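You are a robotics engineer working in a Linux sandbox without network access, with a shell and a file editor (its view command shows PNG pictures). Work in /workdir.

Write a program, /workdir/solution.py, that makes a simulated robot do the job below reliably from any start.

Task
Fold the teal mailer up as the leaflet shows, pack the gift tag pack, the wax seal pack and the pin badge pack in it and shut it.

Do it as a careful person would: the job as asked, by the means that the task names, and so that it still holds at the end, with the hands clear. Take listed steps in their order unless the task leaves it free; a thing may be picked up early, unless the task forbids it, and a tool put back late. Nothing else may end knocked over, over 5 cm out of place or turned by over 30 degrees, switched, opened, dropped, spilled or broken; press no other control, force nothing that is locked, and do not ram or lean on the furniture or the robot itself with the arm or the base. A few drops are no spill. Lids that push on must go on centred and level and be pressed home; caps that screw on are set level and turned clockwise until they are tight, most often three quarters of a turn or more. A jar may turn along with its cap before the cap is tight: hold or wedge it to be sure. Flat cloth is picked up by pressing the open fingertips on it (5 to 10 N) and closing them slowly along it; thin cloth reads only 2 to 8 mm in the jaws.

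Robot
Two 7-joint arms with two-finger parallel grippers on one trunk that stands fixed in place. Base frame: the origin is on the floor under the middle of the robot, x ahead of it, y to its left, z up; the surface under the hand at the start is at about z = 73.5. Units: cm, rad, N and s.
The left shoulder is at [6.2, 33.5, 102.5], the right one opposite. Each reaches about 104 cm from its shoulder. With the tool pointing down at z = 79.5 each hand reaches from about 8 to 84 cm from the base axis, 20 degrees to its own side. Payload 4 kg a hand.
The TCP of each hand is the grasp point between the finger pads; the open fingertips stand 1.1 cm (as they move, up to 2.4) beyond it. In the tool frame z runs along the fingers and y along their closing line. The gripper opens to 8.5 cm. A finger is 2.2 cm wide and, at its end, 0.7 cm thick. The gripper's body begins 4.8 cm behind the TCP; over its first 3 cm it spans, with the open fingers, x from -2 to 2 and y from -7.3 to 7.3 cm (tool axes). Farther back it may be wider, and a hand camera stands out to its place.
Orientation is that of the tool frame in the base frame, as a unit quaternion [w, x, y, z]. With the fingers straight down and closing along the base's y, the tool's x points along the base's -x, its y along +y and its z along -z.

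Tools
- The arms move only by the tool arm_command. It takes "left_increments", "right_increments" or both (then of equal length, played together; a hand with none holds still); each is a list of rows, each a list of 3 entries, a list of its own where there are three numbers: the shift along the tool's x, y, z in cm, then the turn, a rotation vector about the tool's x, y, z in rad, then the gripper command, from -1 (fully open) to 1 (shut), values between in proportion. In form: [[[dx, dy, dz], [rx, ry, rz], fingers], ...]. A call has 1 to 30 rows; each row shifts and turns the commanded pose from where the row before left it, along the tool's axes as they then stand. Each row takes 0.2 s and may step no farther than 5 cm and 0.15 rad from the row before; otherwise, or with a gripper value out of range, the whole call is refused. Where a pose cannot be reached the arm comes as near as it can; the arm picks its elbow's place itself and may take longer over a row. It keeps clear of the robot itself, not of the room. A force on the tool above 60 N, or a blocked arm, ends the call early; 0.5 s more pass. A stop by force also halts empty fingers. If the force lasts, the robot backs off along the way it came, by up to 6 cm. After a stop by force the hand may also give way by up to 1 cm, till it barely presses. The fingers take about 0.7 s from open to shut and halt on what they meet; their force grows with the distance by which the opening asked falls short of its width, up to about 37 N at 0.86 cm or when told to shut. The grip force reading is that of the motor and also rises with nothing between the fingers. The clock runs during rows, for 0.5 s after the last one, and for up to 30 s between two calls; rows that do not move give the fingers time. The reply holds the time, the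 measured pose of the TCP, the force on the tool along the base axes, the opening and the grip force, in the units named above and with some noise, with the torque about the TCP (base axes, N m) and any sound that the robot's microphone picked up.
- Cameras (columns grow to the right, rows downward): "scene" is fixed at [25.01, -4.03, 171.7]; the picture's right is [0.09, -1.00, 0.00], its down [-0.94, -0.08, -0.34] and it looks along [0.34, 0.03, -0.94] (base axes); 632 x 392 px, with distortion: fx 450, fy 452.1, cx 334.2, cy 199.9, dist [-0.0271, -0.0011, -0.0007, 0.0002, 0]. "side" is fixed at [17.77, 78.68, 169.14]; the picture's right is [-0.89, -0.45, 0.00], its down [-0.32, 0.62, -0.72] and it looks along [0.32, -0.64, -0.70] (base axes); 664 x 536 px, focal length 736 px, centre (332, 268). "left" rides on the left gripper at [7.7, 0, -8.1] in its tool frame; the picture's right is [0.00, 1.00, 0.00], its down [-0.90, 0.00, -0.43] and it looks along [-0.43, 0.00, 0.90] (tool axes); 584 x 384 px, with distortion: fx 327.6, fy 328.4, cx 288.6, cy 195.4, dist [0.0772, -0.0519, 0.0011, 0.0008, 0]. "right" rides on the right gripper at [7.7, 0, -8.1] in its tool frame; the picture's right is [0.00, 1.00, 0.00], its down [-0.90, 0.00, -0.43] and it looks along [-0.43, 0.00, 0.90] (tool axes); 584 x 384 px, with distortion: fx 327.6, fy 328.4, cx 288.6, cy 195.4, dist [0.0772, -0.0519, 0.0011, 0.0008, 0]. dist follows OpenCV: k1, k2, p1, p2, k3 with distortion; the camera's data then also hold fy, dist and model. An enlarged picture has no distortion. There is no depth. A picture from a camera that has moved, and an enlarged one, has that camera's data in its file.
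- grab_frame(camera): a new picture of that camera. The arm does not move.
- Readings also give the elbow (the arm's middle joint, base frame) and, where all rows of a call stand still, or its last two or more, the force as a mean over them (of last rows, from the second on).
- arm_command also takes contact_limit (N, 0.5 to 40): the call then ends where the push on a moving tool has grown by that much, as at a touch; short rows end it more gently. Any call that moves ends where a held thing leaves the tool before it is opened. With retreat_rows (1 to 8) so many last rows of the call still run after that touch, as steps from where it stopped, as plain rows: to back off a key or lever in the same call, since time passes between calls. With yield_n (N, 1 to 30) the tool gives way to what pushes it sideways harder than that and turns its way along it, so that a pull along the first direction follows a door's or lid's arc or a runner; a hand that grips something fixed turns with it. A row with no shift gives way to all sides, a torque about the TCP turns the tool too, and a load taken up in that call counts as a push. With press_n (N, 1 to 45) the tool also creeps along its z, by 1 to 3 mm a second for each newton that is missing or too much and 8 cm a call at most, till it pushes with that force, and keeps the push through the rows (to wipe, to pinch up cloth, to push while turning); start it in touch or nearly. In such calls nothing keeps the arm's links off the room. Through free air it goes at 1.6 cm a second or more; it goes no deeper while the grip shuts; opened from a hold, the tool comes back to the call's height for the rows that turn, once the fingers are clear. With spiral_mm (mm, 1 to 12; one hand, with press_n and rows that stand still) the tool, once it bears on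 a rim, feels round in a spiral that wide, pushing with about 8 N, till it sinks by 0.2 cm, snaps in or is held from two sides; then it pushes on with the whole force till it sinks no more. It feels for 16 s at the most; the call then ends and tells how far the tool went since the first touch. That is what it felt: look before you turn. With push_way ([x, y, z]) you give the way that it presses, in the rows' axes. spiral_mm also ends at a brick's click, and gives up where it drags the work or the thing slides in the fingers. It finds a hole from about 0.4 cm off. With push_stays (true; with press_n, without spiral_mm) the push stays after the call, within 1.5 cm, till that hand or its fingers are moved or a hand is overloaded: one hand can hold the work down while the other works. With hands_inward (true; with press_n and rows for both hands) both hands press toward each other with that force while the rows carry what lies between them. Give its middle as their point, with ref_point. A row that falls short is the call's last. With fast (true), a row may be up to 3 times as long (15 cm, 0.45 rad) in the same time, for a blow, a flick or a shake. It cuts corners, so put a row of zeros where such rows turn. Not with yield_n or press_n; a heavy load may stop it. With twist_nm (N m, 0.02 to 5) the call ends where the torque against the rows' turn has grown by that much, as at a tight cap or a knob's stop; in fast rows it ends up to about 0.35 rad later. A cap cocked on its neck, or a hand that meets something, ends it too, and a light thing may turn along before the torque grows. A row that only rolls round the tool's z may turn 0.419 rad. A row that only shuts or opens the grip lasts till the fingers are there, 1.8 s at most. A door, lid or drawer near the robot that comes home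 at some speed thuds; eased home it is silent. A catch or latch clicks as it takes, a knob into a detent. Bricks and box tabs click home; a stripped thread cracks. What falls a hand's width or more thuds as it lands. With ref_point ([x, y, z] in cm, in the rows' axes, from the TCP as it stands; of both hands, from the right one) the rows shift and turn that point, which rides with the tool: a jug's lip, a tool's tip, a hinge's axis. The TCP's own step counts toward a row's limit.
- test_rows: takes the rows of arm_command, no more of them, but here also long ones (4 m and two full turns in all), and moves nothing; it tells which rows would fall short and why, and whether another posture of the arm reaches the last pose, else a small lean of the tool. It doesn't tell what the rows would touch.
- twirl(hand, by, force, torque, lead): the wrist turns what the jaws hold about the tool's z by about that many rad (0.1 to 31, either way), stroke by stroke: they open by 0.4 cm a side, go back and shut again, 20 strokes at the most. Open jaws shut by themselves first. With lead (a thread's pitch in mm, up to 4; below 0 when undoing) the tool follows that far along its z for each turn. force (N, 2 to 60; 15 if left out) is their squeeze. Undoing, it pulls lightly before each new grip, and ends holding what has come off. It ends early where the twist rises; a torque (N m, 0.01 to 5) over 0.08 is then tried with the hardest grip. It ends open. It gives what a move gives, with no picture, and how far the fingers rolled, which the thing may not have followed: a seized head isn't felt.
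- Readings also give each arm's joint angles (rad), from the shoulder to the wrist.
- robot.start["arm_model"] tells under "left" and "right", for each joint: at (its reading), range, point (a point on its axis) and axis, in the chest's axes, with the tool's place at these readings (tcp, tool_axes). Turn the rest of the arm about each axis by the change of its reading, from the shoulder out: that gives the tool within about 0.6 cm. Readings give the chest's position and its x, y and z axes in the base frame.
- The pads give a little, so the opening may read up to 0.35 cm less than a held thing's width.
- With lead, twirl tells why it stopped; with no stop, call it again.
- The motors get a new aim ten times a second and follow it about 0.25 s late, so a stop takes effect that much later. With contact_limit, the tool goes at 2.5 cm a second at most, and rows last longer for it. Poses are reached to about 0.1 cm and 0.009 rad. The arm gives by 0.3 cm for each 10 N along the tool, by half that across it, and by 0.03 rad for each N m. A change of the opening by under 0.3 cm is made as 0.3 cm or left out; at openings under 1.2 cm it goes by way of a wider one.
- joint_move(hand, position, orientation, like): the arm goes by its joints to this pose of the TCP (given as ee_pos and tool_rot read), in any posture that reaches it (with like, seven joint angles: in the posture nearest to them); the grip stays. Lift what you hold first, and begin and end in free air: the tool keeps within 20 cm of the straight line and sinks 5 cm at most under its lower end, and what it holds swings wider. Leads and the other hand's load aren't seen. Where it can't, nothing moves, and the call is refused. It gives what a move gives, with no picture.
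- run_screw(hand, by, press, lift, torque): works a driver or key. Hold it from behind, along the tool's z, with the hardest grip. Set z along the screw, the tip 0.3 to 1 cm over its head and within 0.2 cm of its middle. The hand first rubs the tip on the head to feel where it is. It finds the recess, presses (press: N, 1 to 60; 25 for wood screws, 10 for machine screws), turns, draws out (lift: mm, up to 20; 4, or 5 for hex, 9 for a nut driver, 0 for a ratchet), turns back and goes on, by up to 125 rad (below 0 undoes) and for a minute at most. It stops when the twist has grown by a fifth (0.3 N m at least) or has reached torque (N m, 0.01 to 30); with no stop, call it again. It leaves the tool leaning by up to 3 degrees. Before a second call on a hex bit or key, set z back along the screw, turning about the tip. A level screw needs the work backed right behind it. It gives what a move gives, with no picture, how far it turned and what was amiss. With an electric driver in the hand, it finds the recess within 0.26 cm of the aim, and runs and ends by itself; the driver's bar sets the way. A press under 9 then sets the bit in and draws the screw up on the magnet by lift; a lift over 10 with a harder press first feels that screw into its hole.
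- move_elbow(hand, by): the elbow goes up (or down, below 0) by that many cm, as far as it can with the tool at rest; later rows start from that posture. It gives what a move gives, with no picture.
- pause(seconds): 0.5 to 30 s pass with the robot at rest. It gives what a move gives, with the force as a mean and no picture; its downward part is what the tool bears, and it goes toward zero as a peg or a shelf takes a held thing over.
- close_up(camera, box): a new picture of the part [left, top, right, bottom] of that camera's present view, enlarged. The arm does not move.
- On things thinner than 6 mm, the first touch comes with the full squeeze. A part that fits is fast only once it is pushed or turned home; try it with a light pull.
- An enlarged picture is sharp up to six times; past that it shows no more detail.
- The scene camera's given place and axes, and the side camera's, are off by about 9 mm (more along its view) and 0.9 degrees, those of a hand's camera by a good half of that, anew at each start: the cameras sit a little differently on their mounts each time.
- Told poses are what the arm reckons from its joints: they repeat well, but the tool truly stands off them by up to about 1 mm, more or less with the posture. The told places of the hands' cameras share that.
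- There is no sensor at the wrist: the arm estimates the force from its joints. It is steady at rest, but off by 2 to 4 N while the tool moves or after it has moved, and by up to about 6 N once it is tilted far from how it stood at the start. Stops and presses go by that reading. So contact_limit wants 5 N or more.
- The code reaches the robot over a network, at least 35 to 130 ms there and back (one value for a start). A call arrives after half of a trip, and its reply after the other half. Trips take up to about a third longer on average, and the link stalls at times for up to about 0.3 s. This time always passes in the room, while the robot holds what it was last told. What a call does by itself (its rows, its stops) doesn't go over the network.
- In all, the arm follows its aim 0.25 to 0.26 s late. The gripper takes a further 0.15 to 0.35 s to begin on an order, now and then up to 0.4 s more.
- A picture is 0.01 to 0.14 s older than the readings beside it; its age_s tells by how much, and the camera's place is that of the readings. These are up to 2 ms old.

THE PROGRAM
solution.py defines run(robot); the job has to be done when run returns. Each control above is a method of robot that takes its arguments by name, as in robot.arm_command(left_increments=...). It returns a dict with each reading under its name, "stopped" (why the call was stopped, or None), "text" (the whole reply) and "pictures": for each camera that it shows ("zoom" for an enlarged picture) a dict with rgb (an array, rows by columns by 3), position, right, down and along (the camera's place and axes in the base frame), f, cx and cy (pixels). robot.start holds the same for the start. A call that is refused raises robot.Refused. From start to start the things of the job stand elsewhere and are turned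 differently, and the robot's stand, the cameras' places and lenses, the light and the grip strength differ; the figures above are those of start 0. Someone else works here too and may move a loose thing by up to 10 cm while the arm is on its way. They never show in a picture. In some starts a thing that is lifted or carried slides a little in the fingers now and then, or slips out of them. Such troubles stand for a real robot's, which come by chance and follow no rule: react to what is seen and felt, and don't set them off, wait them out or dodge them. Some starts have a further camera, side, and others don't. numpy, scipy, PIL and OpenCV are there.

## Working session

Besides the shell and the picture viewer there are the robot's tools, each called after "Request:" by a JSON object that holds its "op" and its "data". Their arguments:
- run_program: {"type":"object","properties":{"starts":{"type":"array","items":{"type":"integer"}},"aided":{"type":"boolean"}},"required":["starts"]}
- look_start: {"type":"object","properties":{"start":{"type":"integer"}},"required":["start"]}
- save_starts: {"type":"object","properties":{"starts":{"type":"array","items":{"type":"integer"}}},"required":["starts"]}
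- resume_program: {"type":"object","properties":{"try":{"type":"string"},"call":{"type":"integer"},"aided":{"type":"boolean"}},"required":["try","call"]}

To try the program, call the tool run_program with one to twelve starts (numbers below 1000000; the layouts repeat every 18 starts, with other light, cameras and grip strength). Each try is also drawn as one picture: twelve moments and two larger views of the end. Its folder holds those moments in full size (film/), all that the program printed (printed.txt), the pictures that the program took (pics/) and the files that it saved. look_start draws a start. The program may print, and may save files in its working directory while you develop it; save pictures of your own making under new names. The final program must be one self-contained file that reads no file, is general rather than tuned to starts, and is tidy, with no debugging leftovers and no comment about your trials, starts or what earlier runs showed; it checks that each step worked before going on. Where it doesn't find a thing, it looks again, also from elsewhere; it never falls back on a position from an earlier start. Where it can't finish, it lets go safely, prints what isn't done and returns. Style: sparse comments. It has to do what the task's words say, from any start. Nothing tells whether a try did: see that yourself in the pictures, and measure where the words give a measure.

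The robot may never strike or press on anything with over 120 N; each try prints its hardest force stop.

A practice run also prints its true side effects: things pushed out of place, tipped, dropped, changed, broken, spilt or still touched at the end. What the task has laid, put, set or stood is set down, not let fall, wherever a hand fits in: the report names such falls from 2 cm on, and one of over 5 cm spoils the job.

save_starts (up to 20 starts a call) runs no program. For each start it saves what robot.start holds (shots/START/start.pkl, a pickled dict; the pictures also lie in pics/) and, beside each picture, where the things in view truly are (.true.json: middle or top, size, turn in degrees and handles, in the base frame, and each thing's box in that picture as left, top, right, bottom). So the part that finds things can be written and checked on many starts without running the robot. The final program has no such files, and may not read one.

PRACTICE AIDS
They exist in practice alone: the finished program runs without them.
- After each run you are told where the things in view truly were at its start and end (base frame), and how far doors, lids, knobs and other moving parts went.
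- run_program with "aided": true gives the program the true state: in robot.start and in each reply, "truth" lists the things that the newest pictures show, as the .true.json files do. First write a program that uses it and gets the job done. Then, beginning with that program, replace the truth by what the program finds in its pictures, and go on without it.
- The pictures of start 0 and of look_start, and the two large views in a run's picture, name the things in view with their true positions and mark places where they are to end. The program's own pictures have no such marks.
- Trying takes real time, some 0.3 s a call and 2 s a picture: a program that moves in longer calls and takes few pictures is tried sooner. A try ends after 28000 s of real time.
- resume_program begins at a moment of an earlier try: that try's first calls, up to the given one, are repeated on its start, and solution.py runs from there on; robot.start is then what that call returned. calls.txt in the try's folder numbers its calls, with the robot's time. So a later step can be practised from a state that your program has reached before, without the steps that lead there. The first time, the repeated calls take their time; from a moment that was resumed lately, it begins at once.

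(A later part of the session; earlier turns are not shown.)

View /workdir/v/a.png

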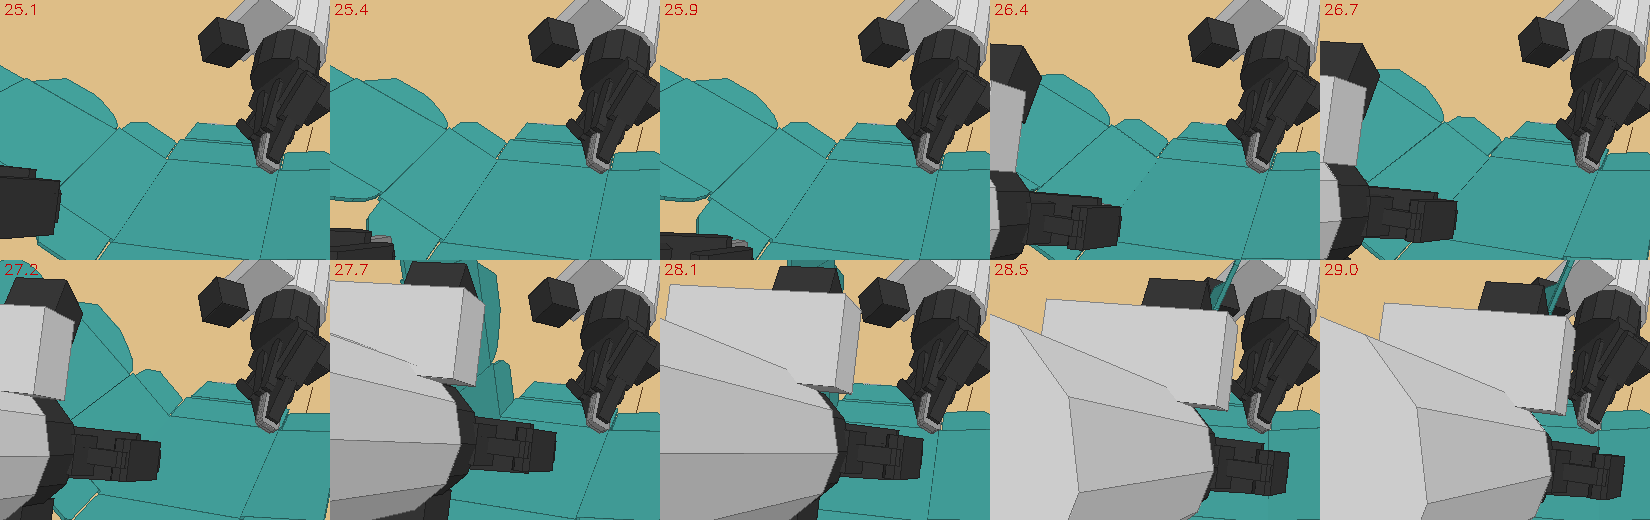

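```bash
cd /workdir; cat dev/core.py; cat dev/dbg.py; cat dev/e.py; cat dev/loc.py; cat dev/t3.py
```

```text
import numpy as np
import cv2
from scipy.spatial.transform import Rotation

A = np.array
LEFT, RIGHT = 1, -1
HAND = {LEFT: 'left', RIGHT: 'right'}
EX, EY, EZ = np.eye(3)


def sin(deg):
    return np.sin(np.radians(deg))


def cos(deg):
    return np.cos(np.radians(deg))


def unit(v):
    return A(v, float) / np.linalg.norm(v)


def turn(axis, deg):
    return Rotation.from_rotvec(np.radians(deg) * A(axis, float)).as_matrix()


def rotvec(M):
    return Rotation.from_matrix(M).as_rotvec()


def aim(back, camera):
    """Tool frame with the wrist toward `back` and the hand camera toward `camera`."""
    z = -unit(back)
    x = unit(camera - z * (z @ camera))
    return np.c_[x, np.cross(z, x), z]


def lean(side=0, forward=0, camera=-EX):
    """Tool pointing down, its wrist leaning to +y by `side` and to -x by `forward` degrees."""
    return aim([-sin(forward), sin(side) * cos(forward), cos(side) * cos(forward)], A(camera, float))


def tip_length(width):
    """How far the fingertips stand beyond the TCP."""
    return np.sqrt(5.75 ** 2 - (width / 2 - 0.55) ** 2) - 3.3


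class Frame:
    """A place and heading on the table; hand poses are given in it by the fingertips' middle."""

    def __init__(self, origin, yaw=0.0):
        self.o, self.yaw, self.M = A(origin, float), yaw, turn(EZ, yaw)

    def point(self, p):
        return self.o + A(p, float) @ self.M.T

    def local(self, p):
        return (A(p, float) - self.o) @ self.M

    def __call__(self, tip, M, width=0.0):
        M = self.M @ M
        return self.point(tip) - M[:, 2] * tip_length(width), M, width


class Trouble(Exception):
    pass


class Hands:
    """Moves both hands through lists of (position, frame, opening)."""

    def __init__(self, robot):
        self.robot, self.last = robot, robot.start
        self.cmd = {s: self.pose(s) + (8.5 if self.width(s) > 8 else self.width(s),) for s in HAND}

    def pose(self, s):
        w, x, y, z = self.last[HAND[s] + '_tool_rot']
        return A(self.last[HAND[s] + '_ee_pos'], float), Rotation.from_quat([x, y, z, w]).as_matrix()

    def width(self, s):
        return self.last[HAND[s] + '_width']

    def force(self, s):
        return A(self.last[HAND[s] + '_force'], float)

    def tip(self, s):
        p, M = self.pose(s)
        return p + M[:, 2] * tip_length(self.width(s))

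    def off(self, s, goal):
        p, M = self.pose(s)
        return np.linalg.norm(p - goal[0]), np.degrees(np.linalg.norm(rotvec(M.T @ goal[1])))

    def steps(self, paths, speed):
        """Cuts the paths into rows; the hands pass their n-th waypoints together."""
        rows, at = {s: [] for s in paths}, {s: self.cmd[s] for s in paths}
        for i in range(max(map(len, paths.values()))):
            to = {s: path[min(i, len(path) - 1)] for s, path in paths.items()}
            spin = {s: rotvec(at[s][1].T @ to[s][1]) for s in paths}
            n = max(max(np.linalg.norm(to[s][0] - at[s][0]) / speed, np.linalg.norm(spin[s]) / 0.14,
                        abs(to[s][2] - at[s][2]) / 2.2) for s in paths)
            n = max(1, int(np.ceil(n - 1e-3)))
            for s in paths:
                (p, M, w), (q, _, v) = at[s], to[s]
                rows[s] += [(p + (q - p) * f, M @ Rotation.from_rotvec(spin[s] * f).as_matrix(), w + (v - w) * f)
                            for f in np.arange(1, n + 1) / n]
            at = to
        return rows

    def go(self, paths, speed=3.0, **options):
        """Runs the paths. Returns None, or why they weren't followed to the end."""
        rows = self.steps(paths, speed)
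        for a in range(0, len(next(iter(rows.values()))), 30):
            call = {}
            for s in rows:
                call[HAND[s] + '_increments'] = out = []
                for q, N, w in rows[s][a:a + 30]:
                    p, M, _ = self.cmd[s]
                    out.append([(M.T @ (q - p)).tolist(), rotvec(M.T @ N).tolist(),
                                float(np.clip(1 - w / 4.25, -1, 1))])
                    self.cmd[s] = q, N, w
            self.last = self.robot.arm_command(**call, **options)
            why = self.last['stopped']
            if not why and 'press_n' not in options:
                for s in rows:
                    far, askew = self.off(s, self.cmd[s])
                    load = np.linalg.norm(self.force(s))
                    if far > 0.4 + 0.04 * load or askew > 2 + 0.15 * load:
                        why = f'the {HAND[s]} arm fell short'
            if why or 'press_n' in options:
                for s in rows:
                    self.cmd[s] = self.pose(s) + (self.cmd[s][2],)
            if why:
                return why

    def here(self, s, shift=(0, 0, 0), width=None):
        p, M, w = self.cmd[s]
        return p + shift, M, w if width is None else width
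import builtins, pickle
np.set_printoptions(precision=2, suppress=True, linewidth=200)
REAL = 'SIM' not in globals()
if REAL:
    _log = open('log.txt', 'w')
    def print(*a, **k):
        builtins.print(*a, **k, file=_log); _log.flush()
class Tap:
    def __init__(s, r):
        s.r = r; s.start = r.start; s.Refused = r.Refused; s.th = {}; s.n = 0; s.take(r.start); s.all = open('calls_full.txt', 'w')
    def take(s, r):
        s.now = {t['name'].replace('teal mailer ', ''): t for t in r.get('truth', [])}; s.th.update(s.now)
    def __getattr__(s, k):
        def f(**a):
            r = getattr(s.r, k)(**a); s.take(r); s.n += 1
            if REAL:
                s.all.write(f"#{s.n} {k} {r['text']}\n"); s.all.flush()
                extra = [l for l in r['text'].split('\n') if l.strip() and l.split(':')[0] not in r and not l.startswith(('picture', 'truth'))]
                if extra and k not in ('grab_frame', 'close_up', 'test_rows'): print(f'  #{s.n}', ' '.join(extra)[:260])
            elif r.get('text'): print('  ', r['text'])
            return r
        return f
def short(k): return ''.join(w[0] for w in k.split()) if ' ' in k else k
def show(H, tag, hs=()):
    R = H.robot; m = R.now.get('teal mailer')
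    o = f"{tag} #{R.n} t={H.last['t']} " + (f"box {m['centre']} {(m['yaw']+270)%360-180:.0f} t{m['tilt']:.0f} " if m else '')
    o += ' '.join(f"{short(k)}={t['now']:.0f}" for k, t in sorted(R.now.items()) if 'now' in t and abs(t['now']) > 1.5)
    for s in hs:
        e = H.off(s, H.cmd[s]); o += f" |{HAND[s][0]} e{e[0]:.2f},{e[1]:.1f} F{H.force(s).round(0)} w{H.width(s)}"
        if REAL: o += f" q{A(H.last[HAND[s]+'_joint angles'])}"
    print(o)
def truebox(R):
    m = R.th['teal mailer']; return Frame([*m['centre'][:2], 73.5], (m['yaw'] + 270) % 360 - 180)
def snap(R, cam, name=None):
    p = R.grab_frame(camera=cam)['pictures'][cam]
    if name and REAL:
        cv2.imwrite(name + '.png', p['rgb'][..., ::-1]); pickle.dump((p, R.now), open(name + '.pkl', 'wb'))
    return p
def wallpt(k, th, h, y, out=0):
    return A([k * (5.9 + h * cos(th) + out * sin(th)), y, 0.15 + h * sin(th) - out * cos(th)])
def press(H, B, s, at, M, n=15):
    H.go({s: [B(A(at) + [0, 0, 3], M), B(A(at) + [0, 0, .5], M)]}, 4)
    H.go({s: [H.here(s)] * 3}, press_n=n, push_stays=True, push_way=(B.M @ M).T.dot(-EZ).tolist())
def lift_base(H, B):
    ML = lean(20, 0, [1, 0, 0]); MR = lean(0, 25)
    H.go({LEFT: [B([6, 10, 20], lean(10, 0, -EY)), B([10.8, 6, 14], ML)], RIGHT: [B([-14.5, -4, 14], MR)]}, 4.5); show(H, 'air', HAND)
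    press(H, B, LEFT, [10.8, 6, 0.3], ML)
    def P(b):
        r = 18 - 0.5 * (b / 90) ** 1.5
        return B(A([5.9 - r * cos(b), -4, r * sin(b)]) + MR @ A([1.1, 0, 2.4]), MR)
    p = B.local(P(0)[0])
    H.go({RIGHT: [B([-14.5, -4, -3], MR), B([-12.0, -4, -3.6], MR), P(0)] + [P(b) for b in range(8, 89, 8)]}); show(H, 'up', HAND)
    H.go({RIGHT: [P(b) for b in range(80, 30, -12)] + [B([-14, -4, 6], MR), B([-14, -8, 18], MR)]}, 4); show(H, 'down', HAND)
def back_wall(H, B):
    MR = lean(-60, 0, [1, 0, 1])
    H.go({LEFT: [H.here(LEFT, [0, 0, 1.5]), B([11, 12, 16], lean(30, 0, [1, -.3, 0]))], RIGHT: [B([-8, -8, 18], lean(-20, 0, [-.3, 1, 0]))]}, 4.5); show(H, 'air', HAND)
    ML = lean(66, 0, EZ)
    H.go({LEFT: [B([9, 21, 12], ML, 8.5)], RIGHT: [B([-3.5, -8, 10], MR)]}, 4)
    H.go({RIGHT: [B([-3.7, -8.2, 4], MR)]}, 4)
    press(H, B, RIGHT, [-4.2, -8.2, 0.7], MR); show(H, 'pressed', HAND)
    def P(th, h, y, out): return B(wallpt(1, th, h, y, out) + [-4.25, 0, 0], ML, 8.5)
    H.go({LEFT: [P(30, 8.5, 19, 2), P(30, 8.2, 8, 2)]}); show(H, 'under', [LEFT])
    W = [P(*a) for a in ((42, 7.6, 7.8, 1.4), (55, 6.8, 7.5, 1), (70, 5.8, 7.3, .6), (85, 5, 7.2, .3), (100, 4.9, 7.2, .4), (115, 5, 7.2, .6), (130, 5.1, 7.2, .8), (142, 5.1, 7.2, .9))]
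    H.go({LEFT: W}); show(H, '130', HAND)
def run(robot):
    R = Tap(robot); H = Hands(R); B = truebox(R)
    lift_base(H, B); back_wall(H, B)
import sys,time,os; sys.path.insert(0,'/workdir/dev'); os.chdir('/tmp')
from sim import Sim
SIM=1
def load(*fs):
    for f in fs: exec(compile(open(f'/workdir/dev/{f}.py').read(),f,'exec'),globals())
load('core','dbg')
exec(open('/workdir/dev/loc.py').read()); load('e')
for x in (42.5,54.5,49):
    s=Sim((x,-4,0),edge=x-7.5); s.film(.1); run(s); print(s.arms(),s.maxF)
s.sheet('/workdir/v/a.png',n=10,cols=5,t0=s.d.time-4,views=((-15,50,18),),at=(4,0,7),f=620,size=(330,260))
```

```bash
cd /workdir; cat dev/sim.py; cat dev/arm.py; nproc; ls runs
```

```text
"""My own stand-in for the robot and the mailer, for designing motions."""
import numpy as np, mujoco, cv2, copy, pickle
from scipy.spatial.transform import Rotation as Rot
A=np.array
Z0=73.5
def mir(p): return [(x,-y) for x,y in p]
def fx(p): return [(-x,y) for x,y in p]
EAR=[(6.22,9.0),(6.22,14.0),(6.6,14.4),(10.4,14.4),(11.7,12.0),(11.92,9.0)]
WING=[(12.4,8.2),(12.45,9.0),(12.85,10.0),(13.55,11.0),(14.7,12.0),(16.15,13.0),(17.1,13.55),(20.85,13.55),(22.8,8.2)]
def rect(x0,x1,y0,y1): return [(x0,y0),(x1,y0),(x1,y1),(x0,y1)]
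PAN={'base':(None,None,None,[rect(-5.9,5.9,-9.33,9.33)],0)}
PAN['front wall']=('base',(-5.9,0),(0,1,0),[rect(-12.12,-5.9,-9,9)],18)
PAN['back wall']=('base',(5.9,0),(0,-1,0),[rect(5.9,12.21,-9,9)],18)
PAN['lid']=('back wall',(12.21,0),(0,-1,0),[rect(12.21,23.5,-8.2,8.2)],16.4)
t=[(23.5,7.72),(26.8,7.72),(28,7.4),(28.8,6.6),(29.1,5.4)]
PAN['tuck flap']=('lid',(23.5,0),(0,-1,0),[t+mir(t)[::-1]],15.4)
for n,s in(('left',1),('right',-1)):
    m=(lambda p:p) if s>0 else mir
    ax=(s,0,0)
    PAN[n+' front ear']=('front wall',(-9.12,9*s),ax,[m(fx(EAR))],5.7)
    PAN[n+' back ear']=('back wall',(9.12,9*s),ax,[m(EAR)],5.7)
    PAN[n+' lid wing']=('lid',(17.77,8.2*s),ax,[m(WING)],10.4)
    PAN[n+' outer wall']=('base',(0,9.33*s),ax,[m([(-5.85,9.33),(-6,10),(-6,15.62),(6,15.62),(6,10),(5.85,9.33)])],11.8)
    PAN[n+' wall top']=(n+' outer wall',(0,15.62*s),ax,[m(rect(-5.58,5.58,15.62,16.31))],11.2)
    PAN[n+' inner wall']=(n+' wall top',(0,16.31*s),ax,[m([(-5.55,16.31),(-5.28,22.27),(5.28,22.27),(5.55,16.31)])],11.2)
PACKS={'gift tag pack':(8.8,5.2),'wax seal pack':(7,4.8),'pin badge pack':(7.8,4.4)}
def V(a): return ' '.join(f'{x/100:.6f}' for x in np.ravel(a))
def build(box,packs,mu_f,mu_c,mu_t,kk,edge):
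    meshes=[]
    def mesh(pts):
        meshes.append(f'<mesh name="m{len(meshes)}" vertex="{V(pts)}"/>'); return f'm{len(meshes)-1}'
    def body(n):
        par,piv,ax,polys,L=PAN[n]; piv=A(piv or (0,0))
        if par is None:
            s=f'<body name="{n}" pos="{V([box[0],box[1],Z0+.15])}" euler="0 0 {np.radians(box[2])}"><freejoint name="base"/>'
        else:
            pp=A(PAN[par][1] or (0,0)); k=kk*L*0.573
            s=f'<body name="{n}" pos="{V([*(piv-pp),0])}"><joint name="{n}" axis="{ax[0]} {ax[1]} 0" range="-0.2 2.97" stiffness="{k}" damping="{k*0.02}" armature="2e-5" frictionloss="{k*0.02}" solreflimit="0.004 1"/>'
        for p in polys:
            q=A(p)-piv; pts=[(x,y,z) for x,y in q for z in(-.15,.15)]
            s+=f'<geom type="mesh" mesh="{mesh(pts)}" density="170" friction="{mu_c}" rgba=".25 .6 .58 1"/>'
        if 'inner' in n:
            sg=1 if 'left' in n else -1
            s+=f'<site name="{n}" pos="{V([0,sg*6.1,0])}"/>'
            for x in(-3,3): s+=f'<geom type="box" pos="{V([x,sg*6.03,0])}" size="{V([1.05,.09,.15])}" density="170" friction="{mu_c}" rgba="1 1 1 1"/>'
        if par is None:
            for nn,sg in(('left',1),('right',-1)): s+=f'<site name="{nn} slot" pos="{V([0,sg*8.64,.19])}"/>'
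        for c in PAN:
            if PAN[c][0]==n: s+=body(c)
        return s+'</body>'
    def hand(h):
        G='class="g"'
        s=f'<body name="{h}" pos="0 {1 if h=="left" else -1} 2" gravcomp="1"><freejoint name="{h}"/><inertial pos="0 0 0" mass="2" diaginertia=".02 .02 .02"/>'
        s+=f'<geom {G} type="mesh" mesh="{mesh([(x,y*k,z) for x in(-1.25,1.25) for k in(1,-1) for y,z in((1.5,-4.9),(4.3,-8.3),(3.75,-10.5))])}"/>'
        s+=f'<geom {G} type="cylinder" pos="{V([0,0,-12.6])}" size="{V([3.75,2.6])}"/>'
        s+=f'<geom {G} type="cylinder" pos="{V([0,0,-24])}" size="{V([4.3,9])}" rgba=".8 .8 .8 1"/>'
        s+=f'<geom {G} type="box" pos="{V([5.3,0,-16.5])}" size="{V([2.2,4.6,1.8])}" rgba=".8 .8 .8 1"/>'
        s+=f'<geom {G} type="box" pos="{V([-4.3,0,-10.4])}" size="{V([1.2,1.8,2.1])}"/>'
        s+=f'<geom {G} type="box" pos="{V([8.5,0,-9.8])}" euler="0 -0.445 0" size="{V([1.8,1.8,1.7])}"/>'
        for i in(0,1):
            f=f'{h}{i}'; I='<inertial pos="0 0 0" mass=".01" diaginertia="1e-5 1e-5 1e-5"/>'
            def cap(a,b,w,r):
                d=A(b)-a; n=A([-d[1],d[0]])/np.linalg.norm(d); e=d/np.linalg.norm(d)
                P=[A(a)+r*n,A(a)-r*n,A(b)+r*n,A(b)-r*n,A(a)-.8*r*e+.5*r*n,A(a)-.8*r*e-.5*r*n,A(b)+.8*r*e+.5*r*n,A(b)+.8*r*e-.5*r*n]
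                return f'<geom {G} type="mesh" mesh="{mesh([(x,*p) for p in P for x in(-w,w)])}"/>'
            s+=f'<body euler="0 0 {i*np.pi}" gravcomp="1"><body name="{f}s" pos="{V([0,1.32,-7.77])}" gravcomp="1"><joint name="{f}s" class="f"/>{I}{cap((0,0),(3.7,4.4),1.7,.6)}'
            s+=f'<body name="{f}f" pos="{V([0,3.7,4.4])}" gravcomp="1"><joint name="{f}f" class="f"/>{I}'
            pad=[(x*k,y,z) for k in(1,-1) for y in(-.75,-.1) for x,z in((1.1,.7),(1.1,4.1),(.98,4.36),(.72,4.47))]
            s+=f'<geom {G} name="{f}pad" type="mesh" mesh="{mesh(pad)}" friction="{mu_f}" rgba=".55 .55 .55 1"/>'
            fo=[(x,y,z) for x in(-.7,.7) for y,z in((-.1,3.82),(.3,3.82),(.52,3.35),(2.35,-.4),(2.2,-1.1),(1.6,-1.2),(-.5,-.2),(-.5,.4))]
            s+=f'<geom {G} type="mesh" mesh="{mesh(fo)}"/></body></body>'
            s+=f'<body name="{f}d" pos="{V([0,3.06,-8.37])}" gravcomp="1"><joint name="{f}d" class="f"/>{I}{cap((0,0),(3.15,-.41),.5,.6)}{cap((3.15,-.41),(3.76,4.35),1.3,.55)}</body></body>'
        return s+'</body>'
    wb=body('base')+hand('left')+hand('right')
    col={'g':'.95 .5 .7','w':'.8 .15 .15','p':'.9 .8 .1'}
    for n,(x,y,a) in packs.items():
        wb+=f'<body name="{n}" pos="{V([x,y,Z0+.8])}" euler="0 0 {np.radians(a)}"><freejoint name="{n}"/><geom type="box" size="{V([PACKS[n][0]/2,PACKS[n][1]/2,.8])}" mass=".03" friction="{mu_c}" rgba="{col[n[0]]} 1"/></body>'
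    eq=''.join(f'<joint joint1="{h}{i}{k}" joint2="{h}0s" polycoef="0 {c} 0 0 0" solref=".004 1" solimp=".99 .999 .001"/>' for h in('left','right') for i,k,c in((0,'f',-1),(0,'d',1),(1,'s',1),(1,'f',-1),(1,'d',1)))
    eq+=''.join(f'<connect name="{n} latch" site1="{n} inner wall" site2="{n} slot" active="false" solref=".01 1"/>' for n in('left','right'))
    return f'''<mujoco><compiler angle="radian"/><option timestep="0.002" integrator="implicitfast" cone="elliptic" impratio="10"><flag multiccd="enable"/></option>
<default><geom solref="0.004 1" solimp=".98 .995 .001" contype="1" conaffinity="7"/><default class="g"><geom priority="1" friction=".6" rgba=".2 .2 .2 1" contype="2" conaffinity="1" mass="0"/></default><default class="f"><joint axis="1 0 0" armature=".002" damping=".02"/></default></default>
<asset>{''.join(meshes)}</asset><worldbody><geom name="table" type="box" pos="{edge/100+.5} 0 {Z0/100-.015}" size=".5 .8 .015" friction="{mu_t}" rgba=".87 .73 .5 1"/>{wb}</worldbody><equality>{eq}</equality></mujoco>'''
def w2q(w): return np.arctan2(3.7,4.4)-np.arcsin(np.clip((3.7-(8.54-w)/2)/5.749,-1,1))
def q2w(q): return 8.54-2*(3.7-5.749*np.sin(np.arctan2(3.7,4.4)-q))
H=('left','right')
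class Refused(Exception): pass
class Sim:
    Refused=Refused
    def __init__(s,box=(54,0,0),packs={},mu_f=.9,mu_c=.4,mu_t=.3,kk=.017,edge=30.,frac=.55,seed=0,err=0.):
        s.args=(box,packs,mu_f,mu_c,mu_t,kk,edge)
        s.m=m=mujoco.MjModel.from_xml_string(build(*s.args)); s.d=d=mujoco.MjData(m); s.frac=frac
        s.rng=np.random.default_rng(seed); s.off={h:s.rng.normal(0,err,3) for h in H}
        s.J=[n for n in PAN if PAN[n][0]]; s.ja=A([m.joint(n).qposadr[0] for n in s.J])
        s.lo=np.zeros(len(s.J)); s.peak=np.zeros(len(s.J))
        s.cmd={};s.aim={};s.w={};s.wa={};s.F={};s.stay={h:None for h in H}; s.hist=[]; s.maxF=0; s.frames=[]; s.every=None; s.sounds=[]; s.trace=[]
        for h,y in(('left',20),('right',-25)):
            s.cmd[h]=[A([50.,y,103]),np.diag([-1.,1,-1])]; s.aim[h]=copy.deepcopy(s.cmd[h]); s.w[h]=s.wa[h]=8.5; s.F[h]=np.zeros(3)
            a=m.joint(h).qposadr[0]; d.qpos[a:a+7]=[*s.cmd[h][0]/100,0,0,1,0]
        s.wq={h:[8.5]*12 for h in H}
        s.ix={h:(m.body(h).id,m.joint(h).qposadr[0],m.joint(h).dofadr[0],m.joint(h+'0s').qposadr[0],m.joint(h+'0s').dofadr[0]) for h in H}
        mujoco.mj_forward(m,d); s.tick(5); s.start=s.reply()
    def pose(s,h):
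        b=s.ix[h][0]; return s.d.xpos[b]*100-s.off[h],s.d.xmat[b].reshape(3,3).copy()
    def tick(s,n=1):
        m,d=s.m,s.d
        for _ in range(n):   # 20 ms
            tq={}
            for h in H:
                c,a=s.cmd[h],s.aim[h]
                if s.stay[h]: s.creep(h,*s.stay[h])
                a[0]=a[0]+(c[0]-a[0])*.14; a[1]=a[1]@Rot.from_rotvec(Rot.from_matrix(a[1].T@c[1]).as_rotvec()*.14).as_matrix()
                s.wq[h].append(s.w[h]); w=s.wq[h].pop(0); s.wa[h]+=np.clip(w-s.wa[h],-.25,.25)
                q=np.zeros(4); mujoco.mju_mat2Quat(q,a[1].ravel()); tq[h]=((a[0]+s.off[h])/100,q,w2q(s.wa[h]-(.3 if s.wa[h]<.05 else 0)),np.clip(q2w(d.qpos[s.ix[h][3]])-w,0,.86))
            e=np.zeros(3)
            for k in range(10):
                for h in H:
                    b,qa,da,ga,gd=s.ix[h]; p,q,g,short=tq[h]
                    dp=p-d.qpos[qa:qa+3]; z=s.aim[h][1][:,2]
                    F=5500*dp-2200*z*(z@dp); d.qfrc_applied[da:da+3]=F-170*d.qvel[da:da+3]
                    mujoco.mju_subQuat(e,q,d.qpos[qa+3:qa+7]); d.qfrc_applied[da+3:da+6]=33*e-1.4*d.qvel[da+3:da+6]
                    lim=(18+22*short)*.11
                    d.qfrc_applied[gd]=min(max(200*(g-d.qpos[ga])-1.5*d.qvel[gd],-lim),lim)
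                mujoco.mj_step(m,d)
            mujoco.mj_rnePostConstraint(m,d)
            for h in H:
                b=s.ix[h][0]; f=d.cfrc_ext[b:b+9,3:].sum(0); s.F[h]+=(f-s.F[h])*.3; s.maxF=max(s.maxF,np.linalg.norm(s.F[h]))
            q=d.qpos[s.ja]; r=m.qpos_spring[s.ja]; y=np.radians(14.5)
            s.peak=np.maximum(s.peak,q)
            up=s.frac*(q-y); r=np.maximum(r,up)
            top=s.frac*np.maximum(s.peak-y,0); r=np.minimum(r,np.maximum(top-s.frac*(top-q-y*.7),up))
            m.qpos_spring[s.ja]=r
            for n in H:
                i=m.equality(n+' latch').id
                if not d.eq_active[i]:
                    v=d.body('base').xmat.reshape(3,3).T@(d.site(n+' inner wall').xpos-d.site(n+' slot').xpos)*100
                    if abs(v[1])<.15 and v[2]<.1: d.eq_active[i]=1; s.sounds.append('click')
            if s.every and d.time>=s.nxt: s.nxt=d.time+s.every; s.frames.append((d.time,d.qpos.copy()))
            if round(d.time*50)%10==0: s.trace.append((d.time,{h:(*s.pose(h),s.width(h)) for h in H}))
    def film(s,every): s.every=every; s.nxt=0; s.frames=[]
    def creep(s,h,n,way):
        s.cmd[h][0]=s.cmd[h][0]+way*np.clip((n+s.F[h]@way)*.15,-2,2)*.02
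    def width(s,h): return q2w(s.d.qpos[s.ix[h][3]])
    def ang(s): return {n:round(float(np.degrees(s.d.qpos[a])),1) for n,a in zip(s.J,s.ja)}
    def truth(s):
        out=[]
        for n in ['base']+list(s.args[1]):
            b=s.d.body(n); M=b.xmat.reshape(3,3); yaw=np.degrees(np.arctan2(M[1,0],M[0,0]))
            out.append(dict(name='teal mailer' if n=='base' else n,centre=np.round(b.xpos*100,1).tolist(),yaw=round(yaw-(90 if n=='base' else 0),0),tilt=round(np.degrees(np.arccos(min(M[2,2],1))))))
        for n,a in s.ang().items(): out.append(dict(name='teal mailer '+n,now=a,pivot=np.round(s.d.body(n).xpos*100,1).tolist()))
        return out
    def reply(s,stopped=None):
        r=dict(stopped=stopped,t=round(s.d.time,1),pictures={},truth=s.truth(),text=' '.join(s.sounds)); s.sounds=[]
        for h in H:
            p,M=s.pose(h); q=Rot.from_matrix(M).as_quat()
            r.update({h+'_ee_pos':np.round(p,2).tolist(),h+'_tool_rot':[q[3],*q[:3]],h+'_force':np.round(s.F[h],1).tolist(),h+'_width':round(max(s.width(h),0),2),h+'_gripper_force':0})
        return r
    def arm_command(s,left_increments=None,right_increments=None,contact_limit=None,press_n=None,push_stays=False,push_way=None,**k):
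        R={h:r for h,r in zip(H,(left_increments,right_increments)) if r}; n=len(next(iter(R.values())))
        assert n<=30 and all(len(r)==n for r in R.values())
        for h,rows in R.items():
            s.stay[h]=None
            for r in rows:
                if np.linalg.norm(r[0])>5.001 or (np.linalg.norm(r[1])>.1501 and (np.hypot(*r[1][:2])>1e-4 or abs(r[1][2])>.419)): raise Refused(f'row too long {r}')
        F0={h:s.F[h].copy() for h in R}; way={h:s.cmd[h][1]@A(push_way or [0,0,1.]) for h in R}; stop=None
        for i in range(n):
            N=10 if not contact_limit else int(max(10,max(np.linalg.norm(R[h][i][0]) for h in R)/2.5*50))
            st={h:(s.cmd[h][1]@A(R[h][i][0])/N,Rot.from_rotvec(A(R[h][i][1])/N).as_matrix()) for h in R}
            for h in R: s.w[h]=(1-R[h][i][2])*4.25
            for j in range(N):
                for h in R:
                    s.cmd[h]=[s.cmd[h][0]+st[h][0],s.cmd[h][1]@st[h][1]]
                    if press_n: s.creep(h,press_n,way[h])
                s.tick()
                for h in R:
                    if np.linalg.norm(s.F[h])>60: stop='force above 60 N'
                    if contact_limit and np.linalg.norm(s.F[h]-F0[h])>contact_limit: stop='the force on the tool changed by as much as was asked'
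                if stop: break
            if stop:
                for h in R: s.cmd[h]=list(s.pose(h))
                break
        if press_n and not stop:
            for h in R: s.stay[h]=(press_n,way[h])
        s.tick(25)
        if not push_stays:
            for h in R: s.stay[h]=None
        r=s.reply(stop); s.tick(4); return r
    def joint_move(s,hand,position,orientation,like=None):
        p0,M0=s.cmd[hand]; q=orientation; M=Rot.from_quat([*q[1:],q[0]]).as_matrix(); rv=Rot.from_matrix(M0.T@M).as_rotvec(); s.stay[hand]=None
        for f in np.linspace(0,1,100): s.cmd[hand]=[p0+(A(position)-p0)*f,M0@Rot.from_rotvec(rv*f).as_matrix()]; s.tick()
        s.tick(25); return s.reply()
    def pause(s,seconds): s.tick(int(seconds*50)); return s.reply()
    def grab_frame(s,camera): return dict(pictures={camera:dict(rgb=np.zeros((4,4,3),'u1'))},truth=s.truth())
    def close_up(s,camera,box): return s.grab_frame('zoom')
    def arms(s,t0=0):
        from arm import Arm
        ar=s.__dict__.setdefault('_ar',{h:Arm(h) for h in H}); worst={h:[0,0,9,0,0] for h in H}; dmin=(99,0)
        for t,P in s.trace:
            L={}
            for h in H:
                e,a,w,J=ar[h].to(*P[h][:2]); q=ar[h].q; W=worst[h]; L[h]=J[3],J[5],P[h][0]-P[h][1][:,2]*8
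                if t<t0: continue
                if e+a/5>W[0]: W[0:2]=e+a/5,t
                W[2]=min(W[2],q[5]); W[3]=max(W[3],abs(q[6])); W[4]=max(W[4],q[3])
            f=np.linspace(0,1,8)[:,None]; X={h:np.vstack([L[h][i]+f*(L[h][i+1]-L[h][i]) for i in(0,1)]) for h in H}
            if t>=t0: dmin=min(dmin,(np.linalg.norm(X['left'][:,None]-X['right'],axis=2).min(),t))
        s.trace=[]
        return ' '.join(f'{h[0]}: short {w[0]:.1f}@{w[1]:.1f} q6min {w[2]:.2f} q7max {w[3]:.2f} q4max {w[4]:.2f};' for h,w in worst.items())+f' arm gap {dmin[0]:.1f}@{dmin[1]:.1f}'
    def save(s,f):
        d=s.d; pickle.dump(({k:v for k,v in s.__dict__.items() if k not in('m','d','frames')},d.time,d.qpos.copy(),d.qvel.copy(),d.eq_active.copy(),s.m.qpos_spring.copy()),open(f,'wb'))
    @staticmethod
    def load(f):
        k,t,q,v,e,r=pickle.load(open(f,'rb')); s=Sim(*k['args']); s.__dict__.update(k); s.d.time=t; s.d.qpos[:]=q; s.d.qvel[:]=v; s.d.eq_active[:]=e; s.m.qpos_spring[:]=r
        mujoco.mj_forward(s.m,s.d); s.maxF=0; s.start=s.reply(); return s
    def faces(s):
        if hasattr(s,'_fc'): return s._fc
        from scipy.spatial import ConvexHull
        m=s.m; out=[]
        for g in range(1,m.ngeom):
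            z=m.geom_size[g]
            if m.geom_type[g]==7: i=m.geom_dataid[g]; v=m.mesh_vert[m.mesh_vertadr[i]:m.mesh_vertadr[i]+m.mesh_vertnum[i]].astype(float)
            elif m.geom_type[g]==6: v=A([(a,b,c) for a in(-1,1) for b in(-1,1) for c in(-1,1)])*z
            else: v=A([(z[0]*np.cos(a),z[0]*np.sin(a),c*z[1]) for a in np.arange(12)*np.pi/6 for c in(-1,1)])
            h=ConvexHull(v); fs=[]
            for e in np.unique(np.round(h.equations,4),axis=0):
                P=v[abs(v@e[:3]+e[3])<1.2e-4]
                if len(P)>2: fs.append((e[:3],P))
            out.append((g,fs))
        s._fc=out; return out
    def render(s,eye,at,f=700,size=(400,300),qpos=None,up=(0,0,1)):
        m=s.m; d=s.d
        if qpos is not None: d=mujoco.MjData(m); d.qpos[:]=qpos; mujoco.mj_kinematics(m,d)
        eye=A(eye,float); z=A(at)-eye; z/=np.linalg.norm(z); x=np.cross(z,up); x/=np.linalg.norm(x); C=A([x,np.cross(z,x),z]); W,Hh=size
        im=np.zeros((Hh,W,3),'u1'); im[:]=(222,190,135); zb=np.zeros((Hh,W),'f4'); L=A([-.35,.45,.82])
        e=s.args[6]; a,b=[((A([e,y,Z0])-eye)@C.T) for y in(-30,30)]
        if min(a[2],b[2])>1: cv2.line(im,*[tuple(np.round(v[:2]/v[2]*f+(W/2,Hh/2)).astype(int).tolist()) for v in(a,b)],(90,60,30))
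        for g,fs in s.faces():
            M=d.geom_xmat[g].reshape(3,3); o=d.geom_xpos[g]*100
            for n,P in fs:
                nw=M@n; Q=(P@M.T*100+o-eye)@C.T; nc=C@nw; k=nc@Q[0]
                if k>=0 or Q[:,2].min()<1: continue
                uv=Q[:,:2]/Q[:,2:]*f+(W/2,Hh/2); a=np.maximum(np.floor(uv.min(0)).astype(int),0); b=np.minimum(np.ceil(uv.max(0)).astype(int)+1,size)
                if (b<=a).any(): continue
                mk=np.zeros((b[1]-a[1],b[0]-a[0]),'u1'); hull=cv2.convexHull(np.round((uv-a)*16).astype('i4'))
                cv2.fillConvexPoly(mk,hull,2,8,4); cv2.polylines(mk,[hull],True,1,1,8,4)
                iz=(nc[0]*(np.arange(a[0],b[0])-W/2)[None]/f+nc[1]*(np.arange(a[1],b[1])-Hh/2)[:,None]/f+nc[2])/k
                iz=np.clip(iz,1/Q[:,2].max(),1/Q[:,2].min()); Zb=zb[a[1]:b[1],a[0]:b[0]]; w=(mk>0)&(iz>Zb); Zb[w]=iz[w]
                c=m.geom_rgba[g,:3]*255*(.72+.38*(nw@L)); im[a[1]:b[1],a[0]:b[0]][w]=np.clip(c[None]*np.where(mk[w]==1,.65,1)[:,None],0,255)
        return im
    def sheet(s,name,views=((-45,-25,35),),n=12,cols=4,t0=0,t1=1e9,f=620,at=(0,0,6),size=(400,300)):
        fr=[x for x in s.frames if t0<=x[0]<=t1]; fr=[fr[i] for i in np.unique(np.linspace(0,len(fr)-1,n).astype(int))]; ims=[]
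        b=s.args[0]; M=Rot.from_euler('z',b[2],degrees=True).as_matrix(); o=A([b[0],b[1],Z0])
        for t,q in fr:
            for v in views:
                im=s.render(o+M@(A(v)+at),o+M@A(at),f,size,q); cv2.putText(im,f'{t:.1f}',(3,14),0,.5,(200,0,0)); ims.append(im)
        while len(ims)%cols: ims.append(ims[0]*0)
        cv2.imwrite(name,np.vstack([np.hstack(ims[i:i+cols]) for i in range(0,len(ims),cols)])[...,::-1])
import numpy as np,pickle
from scipy.spatial.transform import Rotation as Rot
A=np.array
_S=pickle.load(open('/workdir/shots/0/start.pkl','rb')); CH=A([0,0,102.5])
def rod(a,t):
    K=A([[0,-a[2],a[1]],[a[2],0,-a[0]],[-a[1],a[0],0]]); return np.eye(3)+np.sin(t)*K+(1-np.cos(t))*K@K
class Arm:
    def __init__(s,h):
        m=_S['arm_model'][h]; s.h=h; s.at=A(m['at']); s.rg=A(m['range']); s.P=A(m['point'])+CH; s.ax=A(m['axis']); s.ax/=np.linalg.norm(s.ax,axis=1)[:,None]
        s.tcp=A(m['tcp'])+CH; s.M=Rot.from_matrix(A(m['tool_axes']).T).as_matrix(); s.q=s.at.copy()
    def fk(s,q):
        R=np.eye(3); t=np.zeros(3); P=[];X=[]
        for i in range(7):
            P.append(R@s.P[i]+t); X.append(R@s.ax[i]); r=rod(s.ax[i],q[i]-s.at[i]); t=t+R@(s.P[i]-r@s.P[i]); R=R@r
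        return R@s.tcp+t,R@s.M,A(P),A(X)
    def ik(s,p,M,q=None,n=30,null=1.):
        q=(s.q if q is None else q).copy(); mid=s.rg.mean(1); hw=(s.rg[:,1]-s.rg[:,0])/2
        for it in range(n):
            c,R,P,X=s.fk(q); e=np.r_[(p-c)/20,Rot.from_matrix(M@R.T).as_rotvec()]
            J=np.vstack([np.cross(X,c-P).T/20,X.T]); Ji=J.T@np.linalg.inv(J@J.T+1e-3*np.eye(6))
            u=(q-mid)/hw; g=-np.sign(u)*np.maximum(abs(u)-.75,0)*2
            ge=np.cross(X,P[3]-P)[:,2]*(np.arange(7)<3)/150
            N=np.eye(7)-np.linalg.pinv(J)@J
            dq=Ji@e+(N@(g+ge)*.3*null if it<n-3 else 0); q=np.clip(q+dq*min(1,.3/abs(dq).max()),s.rg[:,0],s.rg[:,1])
        c,R,P,X=s.fk(q); return q,np.linalg.norm(p-c),np.degrees(np.linalg.norm(Rot.from_matrix(M@R.T).as_rotvec())),P
    def to(s,p,M,step=4):
        c,R,_,_=s.fk(s.q); rv=Rot.from_matrix(R.T@M).as_rotvec(); k=int(max(np.linalg.norm(p-c)/step,np.linalg.norm(rv)/.15))+1; worst=0
        for j in range(1,k+1):
            s.q,e,a,P=s.ik(c+(p-c)*j/k,R@Rot.from_rotvec(rv*j/k).as_matrix(),n=8); worst=max(worst,e)
        return e,a,worst,P
if __name__=='__main__':
    np.set_printoptions(precision=2,suppress=True)
    exec(open('/workdir/dev/lib0.py').read().split('import builtins')[0]); exec(open('/workdir/dev/e.py').read())
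    a=Arm('left'); print(a.fk(A([-0.119, 1.023, -0.695, 1.604, 0.307, 0.541, 2.646]))[0],a.to(A([55.07,5.7,75.96]),mat([0.001, 0.009, 0.976, -0.216]))[:3],a.q)
    a=Arm('right'); print(a.to(A([54.63, -9.99, 79.08]),DOWN)[:3],a.q,'real [0.045, 0.962, -0.737, 1.473, 0.716, 0.993, 2.15]')
    for bx,by in((43,0),(48,-8),(54.5,0),(54.5,-8),(54.5,5)):
        B=Box(bx,by,0); a=Arm('left'); p,M,_=side(B,'back',1,80,6.3,6,30,0); a.to(p+[0,5,15],DOWN); a.to(p+[0,5,15],rx(-60)@DOWN); a.to(p+[0,5,15],M)
        for th in(80,40,130):
            e,an,w,P=a.to(*side(B,'back',1,th,6.3,6,30,0)[:2]); print(bx,by,th,f'{e:.1f} {an:.1f} {w:.1f}',a.q,'el',P[3].round(),'wr',P[5].round())
2
002_start0
003_start0
004_start0
005_start0
006_start0
007_start0
008_start0
009_start0
010_start0
011_start0
012_start18
012_start21
012_start28
013_start21
013_start28
014_start21
015_start3
015_start9
```

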